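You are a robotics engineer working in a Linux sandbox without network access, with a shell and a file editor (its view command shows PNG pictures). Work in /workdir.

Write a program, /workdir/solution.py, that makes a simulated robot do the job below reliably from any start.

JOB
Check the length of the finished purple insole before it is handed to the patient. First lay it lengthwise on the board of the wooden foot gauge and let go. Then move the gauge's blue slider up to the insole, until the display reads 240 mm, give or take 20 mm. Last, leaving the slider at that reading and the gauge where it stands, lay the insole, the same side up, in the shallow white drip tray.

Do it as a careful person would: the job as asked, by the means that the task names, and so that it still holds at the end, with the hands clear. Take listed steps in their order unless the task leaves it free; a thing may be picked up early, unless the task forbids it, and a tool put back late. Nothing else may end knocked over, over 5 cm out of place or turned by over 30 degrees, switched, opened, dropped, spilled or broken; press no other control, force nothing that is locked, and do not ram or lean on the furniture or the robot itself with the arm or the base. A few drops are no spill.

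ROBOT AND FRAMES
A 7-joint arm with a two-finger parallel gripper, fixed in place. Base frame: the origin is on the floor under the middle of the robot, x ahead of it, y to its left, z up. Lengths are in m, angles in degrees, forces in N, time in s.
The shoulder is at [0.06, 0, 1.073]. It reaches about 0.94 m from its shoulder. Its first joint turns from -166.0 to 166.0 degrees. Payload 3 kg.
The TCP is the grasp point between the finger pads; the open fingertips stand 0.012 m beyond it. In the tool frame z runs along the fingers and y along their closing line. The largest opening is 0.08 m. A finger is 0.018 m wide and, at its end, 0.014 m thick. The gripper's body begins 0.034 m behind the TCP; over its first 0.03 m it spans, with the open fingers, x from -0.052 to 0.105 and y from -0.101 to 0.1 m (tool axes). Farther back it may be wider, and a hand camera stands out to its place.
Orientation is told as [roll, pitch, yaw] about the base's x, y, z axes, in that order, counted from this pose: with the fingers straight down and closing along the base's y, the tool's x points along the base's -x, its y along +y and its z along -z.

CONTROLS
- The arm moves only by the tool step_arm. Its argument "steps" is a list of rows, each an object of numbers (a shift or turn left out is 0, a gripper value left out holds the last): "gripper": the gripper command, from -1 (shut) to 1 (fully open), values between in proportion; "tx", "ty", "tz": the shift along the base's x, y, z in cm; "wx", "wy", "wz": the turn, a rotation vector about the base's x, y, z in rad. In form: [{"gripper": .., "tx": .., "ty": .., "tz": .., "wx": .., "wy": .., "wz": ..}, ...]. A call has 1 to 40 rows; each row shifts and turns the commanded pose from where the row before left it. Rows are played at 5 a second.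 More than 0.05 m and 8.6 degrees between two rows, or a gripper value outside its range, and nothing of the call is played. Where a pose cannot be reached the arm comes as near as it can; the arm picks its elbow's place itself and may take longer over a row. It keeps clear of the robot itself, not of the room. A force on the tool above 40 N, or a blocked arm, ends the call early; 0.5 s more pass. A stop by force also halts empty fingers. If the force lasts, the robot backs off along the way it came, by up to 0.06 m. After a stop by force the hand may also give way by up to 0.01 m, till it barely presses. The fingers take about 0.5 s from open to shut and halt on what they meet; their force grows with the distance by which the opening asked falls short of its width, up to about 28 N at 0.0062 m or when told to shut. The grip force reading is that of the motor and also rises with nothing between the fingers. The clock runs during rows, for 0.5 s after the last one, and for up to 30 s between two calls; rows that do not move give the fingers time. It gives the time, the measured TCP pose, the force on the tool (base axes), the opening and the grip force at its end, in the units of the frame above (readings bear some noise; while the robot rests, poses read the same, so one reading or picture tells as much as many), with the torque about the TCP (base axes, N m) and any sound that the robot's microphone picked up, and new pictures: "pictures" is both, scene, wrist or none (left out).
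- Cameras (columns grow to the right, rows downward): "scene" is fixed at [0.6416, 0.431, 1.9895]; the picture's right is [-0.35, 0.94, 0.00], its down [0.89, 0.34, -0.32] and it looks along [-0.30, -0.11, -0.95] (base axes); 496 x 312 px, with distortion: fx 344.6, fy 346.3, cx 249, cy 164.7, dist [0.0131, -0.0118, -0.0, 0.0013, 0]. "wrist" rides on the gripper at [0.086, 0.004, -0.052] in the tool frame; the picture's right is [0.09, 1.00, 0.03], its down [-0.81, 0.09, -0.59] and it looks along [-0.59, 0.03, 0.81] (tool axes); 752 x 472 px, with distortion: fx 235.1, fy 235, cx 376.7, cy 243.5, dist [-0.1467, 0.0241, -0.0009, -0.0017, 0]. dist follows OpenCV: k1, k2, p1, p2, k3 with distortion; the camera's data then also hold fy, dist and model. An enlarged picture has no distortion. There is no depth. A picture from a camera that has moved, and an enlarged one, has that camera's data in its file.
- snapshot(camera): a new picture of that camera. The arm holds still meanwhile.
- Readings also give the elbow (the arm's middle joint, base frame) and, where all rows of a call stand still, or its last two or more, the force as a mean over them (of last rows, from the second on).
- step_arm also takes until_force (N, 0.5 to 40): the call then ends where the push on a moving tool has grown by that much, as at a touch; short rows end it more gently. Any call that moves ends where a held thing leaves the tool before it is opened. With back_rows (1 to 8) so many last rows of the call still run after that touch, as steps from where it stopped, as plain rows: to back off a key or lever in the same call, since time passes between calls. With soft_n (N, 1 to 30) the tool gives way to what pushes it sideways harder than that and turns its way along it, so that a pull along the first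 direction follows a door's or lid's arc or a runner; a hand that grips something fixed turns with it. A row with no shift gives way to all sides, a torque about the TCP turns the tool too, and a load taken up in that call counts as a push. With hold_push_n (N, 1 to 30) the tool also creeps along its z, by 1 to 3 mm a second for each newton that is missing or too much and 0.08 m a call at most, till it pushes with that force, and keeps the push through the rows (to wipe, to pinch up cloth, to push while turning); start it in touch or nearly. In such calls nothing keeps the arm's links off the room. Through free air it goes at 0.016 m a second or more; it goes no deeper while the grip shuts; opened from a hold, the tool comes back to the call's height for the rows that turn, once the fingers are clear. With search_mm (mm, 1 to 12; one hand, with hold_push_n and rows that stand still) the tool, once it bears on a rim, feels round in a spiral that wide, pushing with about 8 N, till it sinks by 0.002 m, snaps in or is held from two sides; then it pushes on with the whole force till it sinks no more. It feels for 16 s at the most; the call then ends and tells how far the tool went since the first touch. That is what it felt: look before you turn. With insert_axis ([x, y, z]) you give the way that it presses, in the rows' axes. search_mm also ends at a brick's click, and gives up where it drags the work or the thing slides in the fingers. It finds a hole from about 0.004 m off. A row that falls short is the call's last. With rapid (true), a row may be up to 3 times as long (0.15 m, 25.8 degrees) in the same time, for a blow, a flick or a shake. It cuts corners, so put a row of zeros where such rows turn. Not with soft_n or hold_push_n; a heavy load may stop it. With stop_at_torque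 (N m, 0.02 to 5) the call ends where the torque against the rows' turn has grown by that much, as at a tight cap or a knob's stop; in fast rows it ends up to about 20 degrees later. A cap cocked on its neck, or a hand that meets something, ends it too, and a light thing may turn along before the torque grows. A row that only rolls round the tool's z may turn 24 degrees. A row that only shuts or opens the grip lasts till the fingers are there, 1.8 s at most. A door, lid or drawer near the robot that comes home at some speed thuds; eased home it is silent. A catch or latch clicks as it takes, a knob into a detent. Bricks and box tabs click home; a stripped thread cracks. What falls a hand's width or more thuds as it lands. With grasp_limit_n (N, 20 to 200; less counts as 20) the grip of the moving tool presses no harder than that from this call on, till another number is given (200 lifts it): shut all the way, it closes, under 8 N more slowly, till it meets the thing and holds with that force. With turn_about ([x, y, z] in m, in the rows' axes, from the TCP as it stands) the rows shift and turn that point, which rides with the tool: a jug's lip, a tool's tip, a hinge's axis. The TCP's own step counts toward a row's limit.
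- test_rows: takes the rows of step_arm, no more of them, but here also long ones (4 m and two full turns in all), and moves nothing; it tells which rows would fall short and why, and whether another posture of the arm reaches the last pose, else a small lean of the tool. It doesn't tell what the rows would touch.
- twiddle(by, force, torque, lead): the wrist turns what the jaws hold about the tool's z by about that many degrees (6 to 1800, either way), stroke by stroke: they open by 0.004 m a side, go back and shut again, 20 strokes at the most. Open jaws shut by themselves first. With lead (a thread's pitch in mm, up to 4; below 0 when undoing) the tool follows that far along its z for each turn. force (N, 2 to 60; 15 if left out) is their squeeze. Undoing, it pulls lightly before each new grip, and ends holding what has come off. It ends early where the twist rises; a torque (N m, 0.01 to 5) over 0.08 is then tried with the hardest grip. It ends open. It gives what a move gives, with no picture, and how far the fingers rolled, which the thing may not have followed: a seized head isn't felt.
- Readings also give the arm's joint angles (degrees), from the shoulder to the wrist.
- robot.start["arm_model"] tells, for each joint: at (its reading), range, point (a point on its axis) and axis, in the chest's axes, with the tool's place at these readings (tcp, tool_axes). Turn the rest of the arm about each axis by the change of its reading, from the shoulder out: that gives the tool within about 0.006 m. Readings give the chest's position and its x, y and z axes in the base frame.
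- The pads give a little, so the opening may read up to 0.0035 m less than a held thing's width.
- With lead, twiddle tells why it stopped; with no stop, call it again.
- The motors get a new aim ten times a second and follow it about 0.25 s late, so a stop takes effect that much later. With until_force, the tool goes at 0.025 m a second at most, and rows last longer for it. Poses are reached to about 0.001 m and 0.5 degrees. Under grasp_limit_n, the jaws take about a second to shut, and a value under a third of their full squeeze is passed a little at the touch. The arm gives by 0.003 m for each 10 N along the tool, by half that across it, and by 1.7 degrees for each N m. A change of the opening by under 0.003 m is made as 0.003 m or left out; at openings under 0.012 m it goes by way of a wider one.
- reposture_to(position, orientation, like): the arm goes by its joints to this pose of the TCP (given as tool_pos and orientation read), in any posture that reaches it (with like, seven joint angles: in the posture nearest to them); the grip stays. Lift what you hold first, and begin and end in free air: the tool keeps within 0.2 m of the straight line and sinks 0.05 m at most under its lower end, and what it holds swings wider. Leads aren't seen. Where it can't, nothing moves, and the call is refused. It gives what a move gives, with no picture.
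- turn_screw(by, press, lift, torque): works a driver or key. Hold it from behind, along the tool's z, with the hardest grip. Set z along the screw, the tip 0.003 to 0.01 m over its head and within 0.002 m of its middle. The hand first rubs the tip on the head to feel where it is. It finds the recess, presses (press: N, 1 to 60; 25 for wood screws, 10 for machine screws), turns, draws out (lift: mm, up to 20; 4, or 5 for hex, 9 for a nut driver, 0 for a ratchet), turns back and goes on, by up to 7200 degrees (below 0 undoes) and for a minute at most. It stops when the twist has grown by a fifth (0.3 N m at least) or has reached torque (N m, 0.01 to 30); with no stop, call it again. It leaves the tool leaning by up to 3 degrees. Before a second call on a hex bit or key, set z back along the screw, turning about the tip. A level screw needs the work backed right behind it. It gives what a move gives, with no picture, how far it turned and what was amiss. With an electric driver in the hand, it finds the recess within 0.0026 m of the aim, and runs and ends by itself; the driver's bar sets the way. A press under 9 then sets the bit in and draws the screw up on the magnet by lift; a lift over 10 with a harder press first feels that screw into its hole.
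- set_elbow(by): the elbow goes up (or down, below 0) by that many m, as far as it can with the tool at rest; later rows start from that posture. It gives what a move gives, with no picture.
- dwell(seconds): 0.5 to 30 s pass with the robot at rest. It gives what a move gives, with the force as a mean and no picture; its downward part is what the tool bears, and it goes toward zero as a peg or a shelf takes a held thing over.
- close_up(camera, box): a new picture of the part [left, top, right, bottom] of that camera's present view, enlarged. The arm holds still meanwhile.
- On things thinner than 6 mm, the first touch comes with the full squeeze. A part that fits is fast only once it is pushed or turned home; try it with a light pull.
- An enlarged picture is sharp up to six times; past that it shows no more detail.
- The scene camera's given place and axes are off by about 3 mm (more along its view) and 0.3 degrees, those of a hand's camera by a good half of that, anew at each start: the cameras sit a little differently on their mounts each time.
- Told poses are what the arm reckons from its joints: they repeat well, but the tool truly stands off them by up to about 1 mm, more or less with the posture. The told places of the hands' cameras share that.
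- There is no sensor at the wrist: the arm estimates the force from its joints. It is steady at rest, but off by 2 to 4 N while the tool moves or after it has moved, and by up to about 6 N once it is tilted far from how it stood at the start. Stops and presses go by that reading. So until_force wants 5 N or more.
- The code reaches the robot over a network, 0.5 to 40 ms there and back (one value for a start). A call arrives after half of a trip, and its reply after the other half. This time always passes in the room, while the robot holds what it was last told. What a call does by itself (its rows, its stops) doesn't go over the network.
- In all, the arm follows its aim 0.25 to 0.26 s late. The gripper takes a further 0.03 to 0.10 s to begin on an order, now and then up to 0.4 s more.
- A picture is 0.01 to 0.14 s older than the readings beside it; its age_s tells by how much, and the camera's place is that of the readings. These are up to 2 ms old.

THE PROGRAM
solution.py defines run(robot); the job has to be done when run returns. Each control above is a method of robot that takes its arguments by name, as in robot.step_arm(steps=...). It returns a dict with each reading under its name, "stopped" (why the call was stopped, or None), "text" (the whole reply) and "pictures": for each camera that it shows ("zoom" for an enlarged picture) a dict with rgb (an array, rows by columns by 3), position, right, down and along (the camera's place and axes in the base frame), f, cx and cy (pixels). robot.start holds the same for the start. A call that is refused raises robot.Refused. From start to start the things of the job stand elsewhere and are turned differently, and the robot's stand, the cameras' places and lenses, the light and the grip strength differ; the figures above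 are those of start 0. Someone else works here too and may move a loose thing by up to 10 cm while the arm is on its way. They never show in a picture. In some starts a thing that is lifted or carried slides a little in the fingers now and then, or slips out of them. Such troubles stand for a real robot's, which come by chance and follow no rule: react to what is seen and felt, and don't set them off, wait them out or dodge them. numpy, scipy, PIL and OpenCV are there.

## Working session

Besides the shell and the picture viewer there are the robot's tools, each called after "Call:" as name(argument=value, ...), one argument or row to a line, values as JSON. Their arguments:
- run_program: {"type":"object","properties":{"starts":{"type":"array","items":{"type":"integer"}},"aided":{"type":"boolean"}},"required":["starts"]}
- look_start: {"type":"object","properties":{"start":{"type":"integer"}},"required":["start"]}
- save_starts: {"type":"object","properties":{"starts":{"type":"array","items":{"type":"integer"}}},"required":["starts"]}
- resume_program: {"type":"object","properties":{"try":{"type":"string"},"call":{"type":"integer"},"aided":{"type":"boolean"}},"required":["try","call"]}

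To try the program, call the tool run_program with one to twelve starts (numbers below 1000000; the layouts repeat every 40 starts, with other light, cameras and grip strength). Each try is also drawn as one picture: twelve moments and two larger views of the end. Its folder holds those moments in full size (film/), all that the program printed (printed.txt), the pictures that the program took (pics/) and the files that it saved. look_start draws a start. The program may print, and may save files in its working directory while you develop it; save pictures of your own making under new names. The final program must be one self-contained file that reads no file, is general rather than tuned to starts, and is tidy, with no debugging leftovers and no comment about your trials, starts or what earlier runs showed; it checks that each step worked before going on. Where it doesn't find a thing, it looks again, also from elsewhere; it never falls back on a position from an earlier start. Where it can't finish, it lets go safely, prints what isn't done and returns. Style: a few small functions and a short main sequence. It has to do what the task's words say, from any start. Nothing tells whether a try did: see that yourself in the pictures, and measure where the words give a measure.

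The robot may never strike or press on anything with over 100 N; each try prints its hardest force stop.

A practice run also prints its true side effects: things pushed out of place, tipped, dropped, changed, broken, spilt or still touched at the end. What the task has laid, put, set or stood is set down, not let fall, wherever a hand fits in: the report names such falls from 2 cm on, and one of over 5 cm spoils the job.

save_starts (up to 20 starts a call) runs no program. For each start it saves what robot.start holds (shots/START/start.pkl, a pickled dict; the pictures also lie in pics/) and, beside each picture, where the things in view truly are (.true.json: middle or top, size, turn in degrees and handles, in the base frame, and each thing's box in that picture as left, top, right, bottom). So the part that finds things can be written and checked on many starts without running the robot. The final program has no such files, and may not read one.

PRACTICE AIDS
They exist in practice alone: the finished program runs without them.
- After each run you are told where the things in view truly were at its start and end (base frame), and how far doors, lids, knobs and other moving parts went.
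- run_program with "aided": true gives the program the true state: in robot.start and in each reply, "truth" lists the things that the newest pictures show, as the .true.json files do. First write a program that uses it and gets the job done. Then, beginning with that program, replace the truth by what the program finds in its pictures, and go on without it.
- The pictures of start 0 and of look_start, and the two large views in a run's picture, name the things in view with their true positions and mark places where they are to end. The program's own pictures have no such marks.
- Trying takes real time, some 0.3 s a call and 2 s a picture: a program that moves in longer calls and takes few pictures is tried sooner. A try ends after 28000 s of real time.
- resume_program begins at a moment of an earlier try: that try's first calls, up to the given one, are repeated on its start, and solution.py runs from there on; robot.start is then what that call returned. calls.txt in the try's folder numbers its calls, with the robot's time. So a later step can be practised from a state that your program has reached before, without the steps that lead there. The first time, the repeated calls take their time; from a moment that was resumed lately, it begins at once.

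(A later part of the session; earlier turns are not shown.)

```bash
cd /workdir/dev && cat sol.py
```

```text
"""Lay the insole on the foot gauge, bring the slider up to it, then lay it in the drip tray.

Poses are 4 x 4 matrices. The gauge's x runs from its heel block to its slider, the insole's from heel
to toe, and the hand's away from its camera; z is up in all of them.
"""
from contextlib import suppress
from itertools import product

import cv2
import numpy as np
from numpy.linalg import inv, norm
from scipy.optimize import least_squares
from scipy.spatial.transform import Rotation


class Trouble(Exception):
    """A step did not turn out as it should."""


# ---------------------------------------------------------------- geometry

def frame(x=0.0, y=0.0, z=0.0, yaw=0.0, pitch=0.0, roll=0.0):
    pose = np.eye(4)
    pose[:3, :3] = Rotation.from_euler("ZYX", [yaw, pitch, roll], degrees=True).as_matrix()
    pose[:3, 3] = x, y, z
    return pose


def numbers(pose):
    """x, y, z, yaw, pitch and roll of a pose."""
    return np.r_[pose[:3, 3], Rotation.from_matrix(pose[:3, :3]).as_euler("ZYX", degrees=True)]


def level(pose):
    return frame(*numbers(pose)[:4])


def place(pose, points):
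    return np.asarray(points) @ pose[:3, :3].T + pose[:3, 3]


def apart(first, second):
    """How far a thing of the insole's size moves, at the most, from one pose to the other."""
    return norm(place(first, INSOLE) - place(second, INSOLE), axis=1).max()


def block(xs, ys, zs):
    """Corners of a box given in mm."""
    return np.array([[x, y, z] for x in xs for y in ys for z in zs]) / 1000


def outside(points, polygon):
    """Distance of 2D points from a polygon, below 0 inside it."""
    edge = np.roll(polygon, -1, 0) - polygon
    rel = points[:, None] - polygon
    along = np.clip((rel * edge).sum(2) / ((edge * edge).sum(1) + 1e-18), 0, 1)
    gap = norm(rel - along[..., None] * edge, axis=2).min(1)
    spans = (rel[..., 1] < 0) != (rel[..., 1] < edge[:, 1])
    left = (rel[..., 0] * edge[:, 1] - rel[..., 1] * edge[:, 0]) * edge[:, 1] < 0
    return np.where((spans & left).sum(1) % 2, -gap, gap)


def long_axis(points):
    """Pose along the middle of the smallest rectangle round level points, and its length."""
    middle, sides, angle = cv2.minAreaRect(points[:, :2].astype(np.float32))
    return frame(*middle, points[0, 2], angle + 90 * (sides[1] > sides[0])), max(sides)


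def off_tray(points):
    """Distance of points in the tray's frame from its outer edge, below 0 inside it."""
    corner = np.abs(points[..., :2]) - TRAY_HALF + TRAY_ROUND
    return norm(np.maximum(corner, 0), axis=-1) + np.minimum(corner.max(-1), 0) - TRAY_ROUND


# ---------------------------------------------------------------- shapes of the things

# The insole's purple face in mm: x, then y and z of its arch edge, then y and z of its outer edge.
SECTIONS = np.array([
    [-116.5, 4, 9.5, -5, 9], [-113, 10, 10, -11, 9.5], [-105, 18.2, 10.4, -19.2, 9.6],
    [-92, 25.1, 10.6, -25.8, 9.5], [-75, 28.3, 12, -29.3, 9.7], [-55, 28, 15.6, -31.2, 9.9],
    [-35, 25.5, 16.7, -32.8, 5.5], [-15, 26.9, 14.6, -35, 4], [5, 31.3, 10.5, -37.4, 4],
    [25, 35.8, 6.4, -40, 4.5], [45, 38.7, 5, -40, 4.5], [65, 39.6, 4.5, -37, 4.5], [85, 36.8, 4, -27.5, 4],
    [100, 32, 4, -17.3, 4], [111, 25.5, 4, -7, 4], [117.5, 14.5, 4, 4, 4]]) / 1000
INSOLE = np.vstack([SECTIONS[:, [0, 1, 2]], SECTIONS[::-1, [0, 3, 4]]])
WAIST, WAIST_WIDTH = frame(-0.05, 0.0015, 0, 175), 0.062

WOOD = [block((-151.5, 174), (-69, 69), (-14, 0)), block((-152.5, -135), (-49.5, 49.5), (0, 46))]
RAIL = block((-128, 170), (60, 67), (6, 13))
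KNOB = np.array([[np.cos(a), np.sin(a), z] for a in np.arange(12) * np.pi / 6 for z in (3.1, 5.1)]) / 100
SLIDER = [block((-5.3, 5.3), (-54.5, 57), (1, 31)), block((-15, 15), (57, 70.5), (1, 14)), KNOB]
BOARD_THICK, BOARD_HALF, HEEL_X, KNOB_OUT, KNOB_TOP = 0.014, 0.069, -0.135, 0.161, 0.051
KNOB_AT_ZERO = HEEL_X + 0.006
# The insole clears the slider from this height or this x on, and is carried along this y.
OVER, BEYOND, LANE = KNOB_TOP + 0.013, 0.31, -0.03
WANTED, TOLERANCE = 0.240, 0.020

TRAY_HALF, TRAY_ROUND, TRAY_RIM, TRAY_TOP, TRAY_FLOOR = np.array([0.1295, 0.0895]), 0.034, 0.008, 0.008, 0.004

# Hue (degrees) and least saturation of the colours, in log(red / green) and log(blue / green).
COLOURS = {"purple": (64, 0.28), "blue": (129, 0.2), "wood": (-60, 0.125)}

# The share of an outline that has to agree with a fitted shape.
GAUGE_AGREES, INSOLE_AGREES = 0.5, 0.7
# How freely a fit may change the insole's x, y, z, yaw, pitch, roll and size.
SLID = (0.03, 0.03, 0, 15, 0, 0, 0)
SIZED = (0.03, 0.03, 0, 15, 0, 0, 0.05)
ANYHOW = (0.03, 0.03, 0.02, 15, 10, 10, 0)

TIP, HAND_HALF = 0.0128, 0.104
# The hand leans back a little on the insole, which lengthens its reach.
GRASP = frame(z=TIP + 0.0015, pitch=-10)


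# ---------------------------------------------------------------- seeing

def chroma(rgb):
    log = np.log(cv2.GaussianBlur(rgb.astype(np.float32), (0, 0), 0.8) + 8)
    return log[..., [0, 2]] - log[..., 1:2]


class View:
    """A picture with its camera. 'Flat' points are undistorted picture points at a focal length of 1."""

    def __init__(self, picture, cast, fix, heading=0.0):
        self.rgb, self.heading = picture["rgb"], frame(yaw=heading)
        self.eye = place(fix, picture["position"])
        self.axes = np.array([picture[k] for k in ("right", "down", "along")]) @ fix[:3, :3].T
        self.lens = np.array([[picture["f"], 0, picture["cx"]],
                              [0, picture.get("fy", picture["f"]), picture["cy"]], [0, 0, 1]])
        self.dist = np.array(picture.get("dist", np.zeros(5)), float)
        self.tint = chroma(self.rgb) - cast
        greys = self.tint[norm(self.tint, axis=2) < 0.1]
        self.tint -= np.median(greys, axis=0) if len(greys) else 0

    def flat(self, points):
        seen = (points - self.eye) @ self.axes.T
        return seen[..., :2] / np.maximum(seen[..., 2:], 0.003)

    def pixels(self, points):
        x, y = np.moveaxis(self.flat(points), -1, 0)
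        k1, k2, p1, p2, k3 = self.dist
        r = x * x + y * y
        bulge = 1 + r * (k1 + r * (k2 + r * k3)) + 2 * p1 * y + 2 * p2 * x
        return np.stack([x * bulge + p2 * r, y * bulge + p1 * r], -1) * self.lens.diagonal()[:2] + self.lens[:2, 2]

    def on_plane(self, flat, z):
        rays = np.c_[flat, np.ones(len(flat))] @ self.axes
        return self.eye + rays * (z - self.eye[2]) / np.minimum(rays[:, 2:], -0.05)

    def outside_solids(self, flat, pose, solids):
        """Distance of flat points from the joint outline of convex solids."""
        hulls = [cv2.convexHull(self.flat(place(pose, solid)).astype(np.float32), returnPoints=False)
                 for solid in solids]
        return np.min([outside(flat, self.flat(place(pose, s[h[:, 0]]))) for s, h in zip(solids, hulls)], axis=0)

    def patches(self, colour):
        """Flat outlines of the patches of a colour, the largest first."""
        hue, least = COLOURS[colour]
        cos, sin = np.cos(np.radians(hue)), np.sin(np.radians(hue))
        score = self.tint @ [cos, sin] - least - 1.5 * np.maximum(abs(self.tint @ [-sin, cos]) - 0.4 * least, 0)
        slope = np.dstack(np.gradient(score)[::-1])
        mask = cv2.morphologyEx((score > 0).astype(np.uint8), cv2.MORPH_OPEN, np.ones((3, 3)))
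        contours = cv2.findContours(mask, cv2.RETR_EXTERNAL, cv2.CHAIN_APPROX_NONE)[0]
        found = []
        for contour in sorted(contours, key=cv2.contourArea, reverse=True)[:6]:
            edge = contour[:, 0]
            edge = edge[((edge > 2) & (edge < np.array(mask.shape[::-1]) - 3)).all(1)]
            if len(edge) >= 25:
                x, y = edge[::1 + len(edge) // 250].T
                nudge = slope[y, x] * (score[y, x] / ((slope[y, x] ** 2).sum(1) + 1e-9))[:, None]
                exact = (np.c_[x, y] - np.clip(nudge, -1, 1))[:, None]
                found.append(cv2.undistortPointsIter(exact, self.lens, self.dist, None, None, (3, 40, 1e-6))[:, 0])
        return found


def fit(misfits, spreads):
    """Changes, of about the given spreads, that bring outlines onto what is seen, and the share that agrees."""
    spreads = np.array(spreads, float)
    basis = np.diag(spreads)[:, spreads > 0]
    steps = np.zeros(basis.shape[1])
    for pixels in (12, 3, 1):
        steps = least_squares(lambda s: np.concatenate([*misfits(basis @ s), s]), steps,
                              loss="cauchy", f_scale=pixels, max_nfev=20, ftol=1e-4).x
    return basis @ steps, min(np.mean(1 / (1 + (part / 2.5) ** 2)) for part in misfits(basis @ steps))


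def fit_gauge(views, pose, knob, free_z=0.0, free_knob=0.03, free_mount=0.0):
    """The gauge's pose, its knob's x and the hand camera's offset, from a guess."""
    def near(view, colour, solids):
        reach = 0.02 / norm(view.eye - pose[:3, 3])
        patches = [p for p in view.patches(colour) if np.median(view.outside_solids(p, pose, solids)) < reach]
        points = np.vstack([np.zeros((0, 2)), *patches])
        for insole in view.patches("purple")[:1]:
            points = points[outside(points, insole) > reach / 3]
        return points

    def misfits(change):
        slider = [part + [min(knob + change[4], KNOB_OUT), 0, 0] for part in SLIDER]
        for view, wood, blue in seen:
            at = frame(*-place(view.heading, [*change[5:], 0])) @ pose @ frame(*change[:4])
            yield view.lens[0, 0] * view.outside_solids(blue, at, slider)
            yield view.lens[0, 0] * np.maximum(view.outside_solids(wood, at, WOOD),
                                               -view.outside_solids(wood, at, [RAIL, *slider]))

    seen = [(v, near(v, "wood", WOOD), near(v, "blue", [part + [knob, 0, 0] for part in SLIDER])) for v in views]
    if any(min(len(wood), len(blue)) < 20 for _, wood, blue in seen):
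        return 0, pose, knob, np.zeros(2)
    change, share = fit(misfits, [0.03, 0.03, free_z, 10, free_knob, free_mount, free_mount])
    return share, pose @ frame(*change[:4]), min(knob + change[4], KNOB_OUT - 1e-6), change[5:]


def find_gauge(view, heights, free_z=0.0):
    """Pose and knob's x of the gauge, whose board is at about one of the heights."""
    fits = []
    for z, wood, blue in product(heights, view.patches("wood")[:2], view.patches("blue")[:4]):
        middle, length = long_axis(view.on_plane(wood, z))
        x, y, _ = place(inv(middle), view.on_plane(blue, z + 0.02).mean(0))
        if length > 0.15 and abs(y) < 0.05 and abs(x) < 0.22:
            knob = min(abs(x), KNOB_OUT - 0.002)
            fits.append(fit_gauge([view], middle @ frame(x, yaw=180 * (x < 0)) @ frame(-knob), knob, free_z))
    if fits:
        _, pose, knob, _ = max(fits, key=lambda found: found[0])
        share, pose, knob, _ = fit_gauge([view], pose, knob, free_z)
        if share > GAUGE_AGREES:
            return pose, knob
    raise Trouble("the gauge is not seen")


def fit_insole(view, shape, guess, spreads):
    """The insole's pose and relative size, from a guess."""
    def misfits(change):
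        rim = place(guess @ frame(*change[:6]), shape * (1 + change[6]))
        yield view.lens[0, 0] * outside(patches[0], view.flat(rim))

    patches = view.patches("purple")
    if not patches:
        return 0, guess, 1.0
    change, share = fit(misfits, spreads)
    return share, guess @ frame(*change[:6]), 1 + change[6]


def find_insole(view, shape, z, spreads=ANYHOW):
    """Pose of the insole, which lies at about the height z."""
    guesses = [long_axis(view.on_plane(patch, z + 0.006))[0] @ frame(z=-0.006, yaw=turn)
               for patch in view.patches("purple")[:1] for turn in (0, 180)]
    fits = [fit_insole(view, shape, guess, spreads) for guess in guesses]
    share, pose, _ = max(fits, key=lambda found: found[0], default=(0, None, None))
    if share < INSOLE_AGREES:
        raise Trouble("the insole is not seen")
    level_share, level_pose, _ = fit_insole(view, shape, level(pose), (*spreads[:4], 0, 0, 0))
    return level_pose if level_share > share - 0.03 else pose


def match_tray(view, around, reach, cell, turns):
    """Best match of the tray's bright rim to the edges in a top-down picture of the plane around a pose."""
    def grid(halves):
        xs, ys = (np.arange(-int(half / cell), int(half / cell) + 1) * cell for half in halves)
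        return np.stack(np.broadcast_arrays(xs, ys[:, None], 0), -1)

    def directions(image, faint):
        slope = np.dstack(np.gradient(image))
        return np.nan_to_num(slope / np.hypot(norm(slope, axis=2, keepdims=True), faint))

    plane, patch = grid(reach), grid([0.15, 0.15])
    grey = np.log(cv2.GaussianBlur(view.rgb.mean(2), (0, 0), 0.7) + 8)
    spots = np.clip(view.pixels(place(around, plane)), -9, 9999).astype(np.float32)
    edges = directions(cv2.remap(grey, spots, None, cv2.INTER_LINEAR, borderValue=np.nan), 5 * cell)
    best = (-1, around)
    for turn in turns:
        gap = off_tray(place(frame(yaw=-turn), patch))
        outer, inner = np.exp(-(gap / cell) ** 2), np.exp(-((gap + TRAY_RIM) / cell) ** 2)
        rim = directions(gap, 1e-9) * ((0.7 * inner - outer) / outer.sum())[..., None]
        score = sum(cv2.filter2D(edges[..., k], -1, rim[..., k], borderType=cv2.BORDER_CONSTANT) for k in (0, 1))
        if score.max() > best[0]:
            best = score.max(), around @ frame(*plane.reshape(-1, 3)[score.argmax()], turn)
    return best


def find_tray(view, around, reach):
    """Pose of the tray's floor, within reach of a pose at the same height."""
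    _, rough = match_tray(view, around @ frame(z=TRAY_TOP - TRAY_FLOOR), reach, 0.003, range(0, 180, 3))
    score, rim = match_tray(view, rough, (0.15, 0.11), 0.001, np.arange(-3, 3.1, 0.5))
    if score < 0.4:
        raise Trouble("the tray is not seen")
    return rim @ frame(z=TRAY_FLOOR - TRAY_TOP)


# ---------------------------------------------------------------- moving

def rows_between(start, end, step):
    """Rows along a straight line; the hand turns the way round that its last joint allows."""
    ends = np.array([numbers(start), numbers(end)])
    easy = np.degrees(np.arctan2(ends[:, 1], ends[:, 0])) + 48
    ends[:, 3] = (ends[:, 3] - easy + 180) % 360 + easy - 180
    change = ends[1] - ends[0]
    count = 1 + int(max(norm(change[:3]) / step, norm(change[3:]) / 7))
    poses = [frame(*values) for values in np.linspace(*ends, count + 1)]
    rows = [np.r_[100 * (b - a)[:3, 3], Rotation.from_matrix((b @ inv(a))[:3, :3]).as_rotvec()]
            for a, b in zip(poses, poses[1:])]
    return [dict(zip(("tx", "ty", "tz", "wx", "wy", "wz"), row.tolist())) for row in rows]


class Arm:
    """The robot's moves and cameras."""

    def __init__(self, robot):
        self.robot, self.now = robot, robot.start
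        self.casts = {name: np.median(chroma(picture["rgb"]), axis=(0, 1))
                      for name, picture in robot.start["pictures"].items()}
        self.mount, self.scene_fix = np.zeros(3), np.eye(4)
        x, y, z, yaw = numbers(self.pose)[:4]
        drawn_in = frame(*0.33 * np.array([x, y]) / np.hypot(x, y), z, yaw)
        self.lookouts = [frame(yaw=swing) @ drawn_in for swing in (0, 30, -30)]

    @property
    def pose(self):
        return frame(*self.now["tool_pos"], *self.now["orientation"][::-1])

    def play(self, poses, step, **options):
        """Go through the poses; tells why the arm stopped early, if it did."""
        rows = sum((rows_between(a, b, step) for a, b in zip([self.pose, *poses], poses)), [])
        for first in range(0, len(rows), 40):
            self.now = self.robot.step_arm(steps=rows[first:first + 40], **options)
            if self.now["stopped"]:
                break
        return self.now["stopped"]

    def move(self, *poses, step=0.035):
        if self.play(poses, step):
            raise Trouble(self.now["stopped"])

    def touch(self, pose, step=0.0014):
        """Go gently toward a pose; tells whether something stopped the hand."""
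        for _ in range(4):
            before = self.pose
            if not self.play([pose], step, until_force=6):
                return False
            if norm((self.pose - before)[:3, 3]) < 0.001:
                break
        return True

    def grip(self, opening):
        self.now = self.robot.step_arm(steps=[{"gripper": min(opening / 0.04 - 1, 1)}, {}], grasp_limit_n=25)
        return self.now["opening"]

    def look(self, pose=None):
        """The hand camera's view, from as near to a pose as the arm gets."""
        if pose is not None:
            self.play([pose], 0.035)
        self.now = self.robot.step_arm(steps=[{}], pictures="wrist")
        fix = frame(*self.pose[:3, :3] @ self.mount)
        return View(self.now["pictures"]["wrist"], self.casts["wrist"], fix, self.now["orientation"][2])

    def overview(self, points=None):
        """The scene camera's view, enlarged around some points if they are given."""
        if points is None:
            picture = self.robot.snapshot(camera="scene")["pictures"]["scene"]
        else:
            whole = View(self.robot.start["pictures"]["scene"], self.casts["scene"], self.scene_fix)
            spots = np.clip(whole.pixels(points), 0, whole.rgb.shape[1::-1]).astype(int)
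            box = [*spots.min(0).tolist(), *spots.max(0).tolist()]
            picture = self.robot.close_up(camera="scene", box=box)["pictures"]["zoom"]
        return View(picture, self.casts["scene"], self.scene_fix)

    def search(self, find):
        """What a finder makes of the scene camera's view, or else of either camera's with the hand elsewhere."""
        with suppress(Trouble):
            return find(self.overview())
        for lookout in self.lookouts:
            from_hand = self.look(lookout)
            for view in (self.overview(), from_hand):
                with suppress(Trouble):
                    return find(view)
        return find(self.overview())


# ---------------------------------------------------------------- the job

class Job:
    """Where the things were last seen, and the steps of the job."""

    def __init__(self, robot):
        self.arm = Arm(robot)
        self.gauge = self.knob = self.insole = self.tray = None
        self.size = None
        self.held = None

    @property
    def shape(self):
        return INSOLE * (self.size or 1)

    @property
    def reading(self):
        return self.knob - KNOB_AT_ZERO

    def from_gauge(self, pose):
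        """x, y, z and yaw of a pose, counted from the gauge."""
        return numbers(inv(self.gauge) @ pose)[:4]

    def look_at(self, pose):
        x, y, _, _ = self.from_gauge(pose)
        return self.arm.look(self.gauge @ frame(max(x - 0.06, 0.04), y - 0.02, 0.15, 90))

    def survey(self):
        """Find the gauge, feel its height, and true both cameras up on it."""
        arm = self.arm
        rough, knob = arm.search(lambda view: find_gauge(view, (0.8, 0.9, 1.0, 1.1), free_z=0.1))
        zoom = arm.overview(place(rough, block((-190, 200), (-100, 100), (0, 30))))
        views = [arm.look(rough @ spot) for spot in (frame(0.14, 0, 0.17, 180), frame(0.04, -0.02, 0.15, 90))]
        gauge, knob = find_gauge(views[1], [rough[2, 3]], free_z=0.05)
        share, gauge, self.knob, offset = fit_gauge(views, gauge, knob, free_z=0.05, free_mount=0.01)
        if share < GAUGE_AGREES or norm(offset) > 0.01:
            raise Trouble("the gauge is not where it was seen")
        arm.move(gauge @ frame(0.02, 0, TIP + 0.015, 90), step=0.02)
        if not arm.touch(gauge @ frame(0.02, 0, TIP - 0.015, 90)):
            raise Trouble("the gauge's board is not felt")
        rise = arm.pose[2, 3] - TIP - gauge[2, 3]
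        arm.move(frame(z=0.13) @ arm.pose)
        self.gauge = frame(z=rise) @ gauge
        arm.mount = arm.mount + [*offset, rise]
        arm.lookouts = [self.gauge @ frame(x, -0.04, 0.22, 90) for x in (0.04, 0.3, 0.5)]
        share, rough, _, _ = fit_gauge([zoom], rough, self.knob, free_z=0.1, free_knob=0)
        if share > GAUGE_AGREES and apart(rough, self.gauge) < 0.03:
            arm.scene_fix = self.gauge @ inv(rough) @ arm.scene_fix

    def read_gauge(self):
        self.gauge, self.knob = find_gauge(self.look_at(self.gauge), [self.gauge[2, 3]])

    def locate_insole(self):
        """Look at the insole from above; the first look also gives its size."""
        worktop = self.gauge[2, 3] - BOARD_THICK
        rough, self.insole = self.insole, None
        if rough is None:
            rough = self.arm.search(lambda view: find_insole(view, self.shape, worktop, SLID))
        view = self.look_at(rough)
        if self.size is None:
            self.size = fit_insole(view, INSOLE, find_insole(view, INSOLE, worktop, SLID), SIZED)[2]
        self.insole = find_insole(view, self.shape, self.gauge[2, 3])

    def locate_tray(self):
        rough, self.tray = self.tray, None
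        if rough is None:
            worktop = self.gauge @ frame(0.45, 0.05, TRAY_FLOOR - BOARD_THICK)
            rough = self.arm.search(lambda view: find_tray(view, worktop, (0.45, 0.3)))
        self.tray = find_tray(self.look_at(rough), rough, (0.25, 0.21))

    def ease_out(self):
        """Draw the insole aside with the fingertips, to make room for a finger beside it."""
        arm = self.arm
        x, y = self.from_gauge(self.insole)[0], self.from_gauge(self.insole @ WAIST)[1]
        shift = np.array([-x, -y, 0] if x < self.knob else [max(BEYOND - x, 0), 0.004 - BOARD_HALF - y, 0])
        shift *= 0.04 / max(norm(shift), 0.04)
        spot = level(self.insole @ frame(0.005, 0, 0, 180))
        arm.move(frame(z=0.03) @ arm.pose)
        arm.grip(0)
        arm.move(spot @ frame(z=0.05))
        if not arm.touch(spot @ frame(z=TIP - 0.002)):
            raise Trouble("the insole is not felt")
        pressed = frame(z=-0.0015) @ arm.pose
        arm.move(pressed, frame(*self.gauge[:3, :3] @ shift) @ pressed, step=0.002)
        arm.move(frame(z=0.08) @ arm.pose)

    def straddle(self):
        """Lower the fingers on both sides of the insole's waist; tells whether they got down to its underside."""
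        arm, waist = self.arm, self.insole @ WAIST
        arm.grip(WAIST_WIDTH * self.size + 0.008)
        arm.move(waist @ frame(z=0.1) @ GRASP, waist @ frame(z=0.06) @ GRASP)
        arm.touch(waist @ frame(z=0.02) @ GRASP, step=0.004)
        share, seen, _ = fit_insole(arm.look(), self.shape, self.insole, ANYHOW)
        if share < INSOLE_AGREES or apart(seen, self.insole) > 0.015:
            raise Trouble("the insole has been moved")
        self.insole, waist = seen, seen @ WAIST
        arm.touch(waist @ frame(z=0.018) @ GRASP, step=0.003)
        touched = arm.touch(waist @ frame(z=-0.005) @ GRASP)
        arm.move(frame(z=0.0005 * touched) @ arm.pose)
        return (inv(waist) @ arm.pose @ inv(GRASP))[2, 3] < 0.005

    def pick(self):
        """Take the insole by its waist and lift it clear."""
        arm = self.arm
        for _ in range(3):
            self.locate_insole()
            if self.straddle():
                break
            self.ease_out()
        else:
            raise Trouble("there is no room for the fingers beside the insole")
        if abs(arm.grip(0) - WAIST_WIDTH * self.size) > 0.008:
            raise Trouble("the fingers missed the insole")
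        self.held = inv(arm.pose) @ self.insole
        x, _, z, _ = self.from_gauge(self.insole)
        lift = [-0.002, 0.008, max(OVER - z, 0.02) if x < BEYOND - 0.01 else 0.025]
        self.carry(frame(*self.gauge[:3, :3] @ lift) @ self.insole, step=0.01)

    def carry(self, *poses, step=0.02):
        """Bring the held insole through the poses, then see how it sits in the fingers."""
        arm = self.arm
        arm.move(*(pose @ inv(self.held) for pose in poses), step=step)
        view = arm.look()
        if arm.now["opening"] < 0.04:
            raise Trouble("the insole slipped out")
        share, self.insole, _ = fit_insole(view, self.shape, arm.pose @ self.held, ANYHOW)
        if share < INSOLE_AGREES:
            raise Trouble("the insole is not seen in the fingers")
        self.held = inv(arm.pose) @ self.insole

    def over_slider(self):
        """The insole's way from the board across the slider."""
        return [self.gauge @ frame(x, y, OVER) for x, y in ((self.knob + 0.02, 0.005), (BEYOND, LANE))]

    def set_down(self, goal):
        arm = self.arm
        arm.move(frame(z=0.008) @ goal @ inv(self.held), step=0.01)
        if not arm.touch(frame(z=-0.008) @ goal @ inv(self.held)):
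            raise Trouble("nothing is felt under the insole")
        arm.move(frame(z=0.001) @ arm.pose)
        arm.grip(arm.now["opening"] + 0.01)
        self.held, self.insole = None, goal
        arm.move(frame(z=0.1) @ arm.pose, step=0.015)

    def let_go(self):
        """Set down what is held, open the fingers and rise."""
        arm = self.arm
        if self.held is not None:
            self.insole, self.held = arm.pose @ self.held, None
            if arm.grip(0) > 0.03:
                arm.touch(frame(z=-0.12) @ arm.pose)
        arm.grip(max(arm.now["opening"] + 0.01, 0.04))
        if self.gauge is not None:
            arm.play([frame(z=max(0.13 - self.from_gauge(arm.pose)[2], 0)) @ arm.pose], 0.015)

    def move_slider(self, reading):
        arm = self.arm
        arm.grip(0.045)
        arm.move(self.gauge @ frame(self.knob, 0, KNOB_TOP + TIP + 0.01, 90))
        if arm.touch(self.gauge @ frame(self.knob, 0, KNOB_TOP - 0.003, 90)) or abs(arm.grip(0) - 0.02) > 0.005:
            raise Trouble("the fingers missed the slider's knob")
        arm.move(self.gauge @ frame(KNOB_AT_ZERO + reading, 0, KNOB_TOP - 0.003, 90), step=0.004)
        arm.grip(0.045)
        arm.move(frame(z=0.05) @ arm.pose)
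        self.read_gauge()

    def lies_on_board(self):
        x, y, z = place(inv(self.gauge) @ self.insole, self.shape * [1, 1, 0]).T
        return x.min() > HEEL_X - 0.005 and x.max() < self.knob and abs(y).max() < BOARD_HALF and abs(z).max() < 0.005

    def lay_on_gauge(self):
        if self.reading < np.ptp(self.shape[:, 0]) + 0.03:
            self.move_slider(KNOB_OUT - KNOB_AT_ZERO - 0.005)
        self.pick()
        gauge = self.gauge
        goal = gauge @ frame(HEEL_X + 0.008 - self.shape[:, 0].min(), 0.002)
        x, _, z, yaw = self.from_gauge(self.insole)
        self.carry(*[gauge @ frame(x, LANE, z + 0.005, turn) for turn in np.linspace((yaw - 90) % 360 - 270, 0, 3)])
        self.carry(*self.over_slider()[::-1] * int(x > BEYOND - 0.02), goal @ frame(0.018, 0, OVER), step=0.03)
        self.carry(goal @ frame(0.018, 0, OVER), goal @ frame(0.012, 0, 0.015), step=0.012)
        self.set_down(goal)
        self.read_gauge()
        self.locate_insole()
        if not self.lies_on_board():
            raise Trouble("the insole does not lie lengthwise on the board")

    def measure(self):
        if self.insole is None or not self.lies_on_board():
            self.lay_on_gauge()
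        self.read_gauge()
        self.move_slider(np.ptp(self.shape[:, 0]) + 0.006)
        self.locate_insole()
        toe = place(inv(self.gauge) @ self.insole, self.shape)[:, 0].max() - HEEL_X
        if not self.lies_on_board() or self.reading - toe > 0.006 or abs(self.reading - WANTED) > TOLERANCE:
            raise Trouble(f"the slider is not up to the insole; it reads {1000 * self.reading:.0f} mm")

    def tray_goal(self):
        """The pose in the tray farthest from its rim, with the hand short of whatever stands beyond it."""
        ahead = inv(self.tray)[:3, :3] @ self.gauge[:3, 0]
        far_side = (TRAY_HALF - TRAY_ROUND) @ abs(ahead[:2]) + TRAY_ROUND
        toward = 0 if ahead[1] > 0 else 180
        poses = [frame(x, y, 0, toward + turn) for turn in range(-24, 25, 2)
                 for x in np.arange(-0.004, 0.0041, 0.001) for y in np.arange(-0.04, 0.041, 0.002)]
        poses = [pose for pose in poses if (pose @ WAIST)[:3, 3] @ ahead + HAND_HALF + TRAY_RIM < far_side]
        return self.tray @ min(poses, key=lambda pose: off_tray(place(pose, self.shape)).max())

    def lay_in_tray(self):
        self.locate_tray()
        self.pick()
        gauge, goal = self.gauge, self.tray_goal()
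        if self.from_gauge(self.insole)[0] < BEYOND:
            self.carry(*self.over_slider(), gauge @ frame(BEYOND + 0.03, LANE, 0.018), step=0.03)
        turning = self.from_gauge(goal)[0] - 0.07
        if self.from_gauge(self.insole)[0] < turning:
            self.carry(gauge @ frame(turning, LANE, 0.018))
        self.carry(goal @ frame(z=0.025))
        self.set_down(goal)
        self.locate_tray()
        self.locate_insole()
        margin = off_tray(place(inv(self.tray) @ self.insole, self.shape)).max()
        print("margin", margin)
        if margin > -TRAY_RIM / 2:
            raise Trouble("the insole does not lie within the tray")

    def attempt(self, step):
        for _ in range(5):
            try:
                step()
                return True
            except (Trouble, self.arm.robot.Refused) as trouble:
                print(f"{step.__name__}: {trouble}")
                self.let_go()
        return False


def run(robot):
    job = Job(robot)
    steps = [job.survey, job.lay_on_gauge, job.measure, job.lay_in_tray]
    while steps and job.attempt(steps[0]):
        steps.pop(0)
    print("Not done: " + ", ".join(step.__name__ for step in steps) if steps else "Done.")
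```

```bash
cd /workdir/dev && cat mk.py wrap.py ed.py; ls ../runs
```

```text
import sys
from common import load
D=eval(sys.argv[1]) if len(sys.argv)>1 else {}
D={tuple(load(s)[0]['tool_pos']):[({'g':'lay_on_gauge','t':'lay_in_tray'}[a],b,c) for a,b,c in v] for s,v in D.items()}
open('/workdir/solution.py','w').write(open('/workdir/dev/sol.py').read().replace('range(5):\n            try:','range(5+4*bool(_DROPS)):\n            try:')+open('/workdir/dev/wrap.py').read()+f"_DROPS.update({D})\n")


# ======== development logging only
import pickle, time, builtins
np.set_printoptions(precision=1, suppress=True, linewidth=200)
_run = run
_L = []
_S = {}
def _log(*a): _L.append(" ".join(str(x) for x in a))
def _loc(p):
    n = numbers(inv(_S.get("G", np.eye(4))) @ p); n[:3] *= 1000; return n
def _truth(r):
    T = {t["name"]: t for t in r.get("truth", [])}
    if "G" not in _S and "foot gauge board" in T:
        b = np.array(T["foot gauge board"]["top"]); h = T["foot gauge slider"]["handles"][0] - b
        _S["G"] = frame(*b, np.degrees(np.arctan2(h[1], h[0])))
    o = []
    if "finished insole" in T:
        t = T["finished insole"]; o += ["ins", _loc(frame(*np.array(t["centre"]) - [0, 0, .0087], t["yaw"]))[:4], "tilt", t["tilt"]]
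    if "drip mat" in T: t = T["drip mat"]; o += ["tray", _loc(frame(*t["top"], t["yaw"]))[:4]]
    if "foot gauge board" in T: t = T["foot gauge board"]; o += ["gauge", _loc(frame(*t["top"], t["yaw"]))[:4]]
    if "foot gauge slider" in T: o += ["read", round(290 - 1000 * T["foot gauge slider"]["now"], 1)]
    if o: _log("        TRUE", *o)
_DROPS = {}
def _maybe_drop(s, name, k):
    todo = _DROPS.get(tuple(s.start["tool_pos"])); j = _S.get("job")
    if not todo or name != "step_arm" or not j or j.held is None or todo[0][0] not in _S["stack"] or _S["stack"][-2:] == ["pick", "carry"]: return False
    P = j.arm.pose; _, idx, val = todo[0]; a = _loc(P @ j.held)[idx]
    for i, row in enumerate(k["steps"]):
        P = P.copy(); P[:3, 3] += [row.get(c, 0) / 100 for c in ("tx", "ty", "tz")]
        P[:3, :3] = Rotation.from_rotvec([row.get(c, 0) for c in ("wx", "wy", "wz")]).as_matrix() @ P[:3, :3]
        b = _loc(P @ j.held)[idx]
        if (a - val) * (b - val) <= 0 and abs(a - b) < 100:
            k["steps"] = k["steps"][:i + 1] + [{"gripper": 0.72}, {}]; todo.pop(0); return True
        a = b
class _R:
    def __init__(s, r): s.r = r; s.start = r.start; s.Refused = r.Refused; s.n = 0; s.all = []; _truth(r.start)
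    def __getattr__(s, name):
        def call(**k):
            drop = _maybe_drop(s, name, k)
            r = getattr(s.r, name)(**k); s.n += 1
            if drop: r = dict(r, stopped="TEST DROP")
            if "tool_pos" in r:
                _log(f"  #{s.n} t={r['time']}", _loc(frame(*r["tool_pos"], *r["orientation"][::-1])), "op", r["opening"], "F", r["wrist_force"], "j4/7", r["joint angles"][3], r["joint angles"][6], "touch" if "until_force" in k else "", (r["stopped"] or "")[:400 if "limit" in (r["stopped"] or "") else 50], [(a, r[a]) for a in r if a not in s.start and a[:4] not in ("join", "stop", "mean")] or "")
            else: _log(f"  #{s.n}", name)
            if r.get("pictures"): _truth(r); s.all.append((s.n, name, r.get("truth"), r.get("tool_pos"), r.get("orientation"), list(_S.get("stack", [])), {c: {k: v for k, v in p.items() if k != "rgb"} for c, p in r["pictures"].items()}))
            return r
        return call
def _trace(owner, name, show):
    f = getattr(owner, name) if owner else globals()[name]
    def g(*a, **k):
        if owner is Job: _log(">>", name)
        t = time.process_time()
        _S.setdefault("stack", []).append(name)
        try: r = f(*a, **k)
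        except Trouble as e: _log("   !!", name, e); raise
        finally: _S["stack"].pop()
        if show: _log("     ==", name, *show(r, a), f"{time.process_time()-t:.1f}s")
        return r
    g.__name__ = name
    setattr(owner, name, g) if owner else globals().__setitem__(name, g)
_trace(None, "fit_gauge", lambda r, a: [round(r[0], 2), _loc(r[1]), "read", round((r[2] - KNOB_AT_ZERO) * 1000, 1), r[3] * 1000])
_trace(None, "fit_insole", lambda r, a: [round(r[0], 2), _loc(r[1]), round(r[2], 4)])
_trace(None, "match_tray", lambda r, a: [round(r[0], 2), _loc(r[1])])
for _n in [n for n, f in vars(Job).items() if callable(f) and n[0] != "_" and n not in ("from_gauge", "look_at", "attempt", "over_slider")]:
    _trace(Job, _n, (lambda r, a: [_S.__setitem__("job", a[0]) or "mount", a[0].arm.mount * 1000, _loc(a[0].gauge)]) if _n == "survey" else None)
def print(*a): _log("PRINT", *a); builtins.print(*a)
def run(robot):
    r = _R(robot)
    try: _run(r)
    finally:
        open("log.txt", "w").write("\n".join(_L) + "\n")
        j = _S.get("job")
        pickle.dump(dict(calls=r.all, G=_S.get("G"), mount=j and j.arm.mount, fix=j and j.arm.scene_fix, gauge=j and j.gauge), open("log.pkl", "wb"))
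def edit(*pairs,f='/workdir/dev/sol.py'):
    s=open(f).read()
    for a,b in zip(pairs[::2],pairs[1::2]):
        assert s.count(a)>=1,a
        s=s.replace(a,b)
    open(f,'w').write(s)
def between(a,b,new,f='/workdir/dev/sol.py'):
    s=open(f).read(); i=s.index(a); j=s.index(b,i) if b else len(s); open(f,'w').write(s[:i]+new+s[j:])
003_start0
004_start0
005_start0
006_start17
006_start18
006_start5
007_start1
007_start12
007_start5
008_start1
008_start12
008_start5
009_start0
009_start2
009_start23
009_start3
009_start31
009_start4
009_start6
009_start7
009_start8
009_start9
010_start10
010_start11
010_start4
010_start8
011_start10
011_start11
011_start13
011_start14
011_start15
011_start8
```

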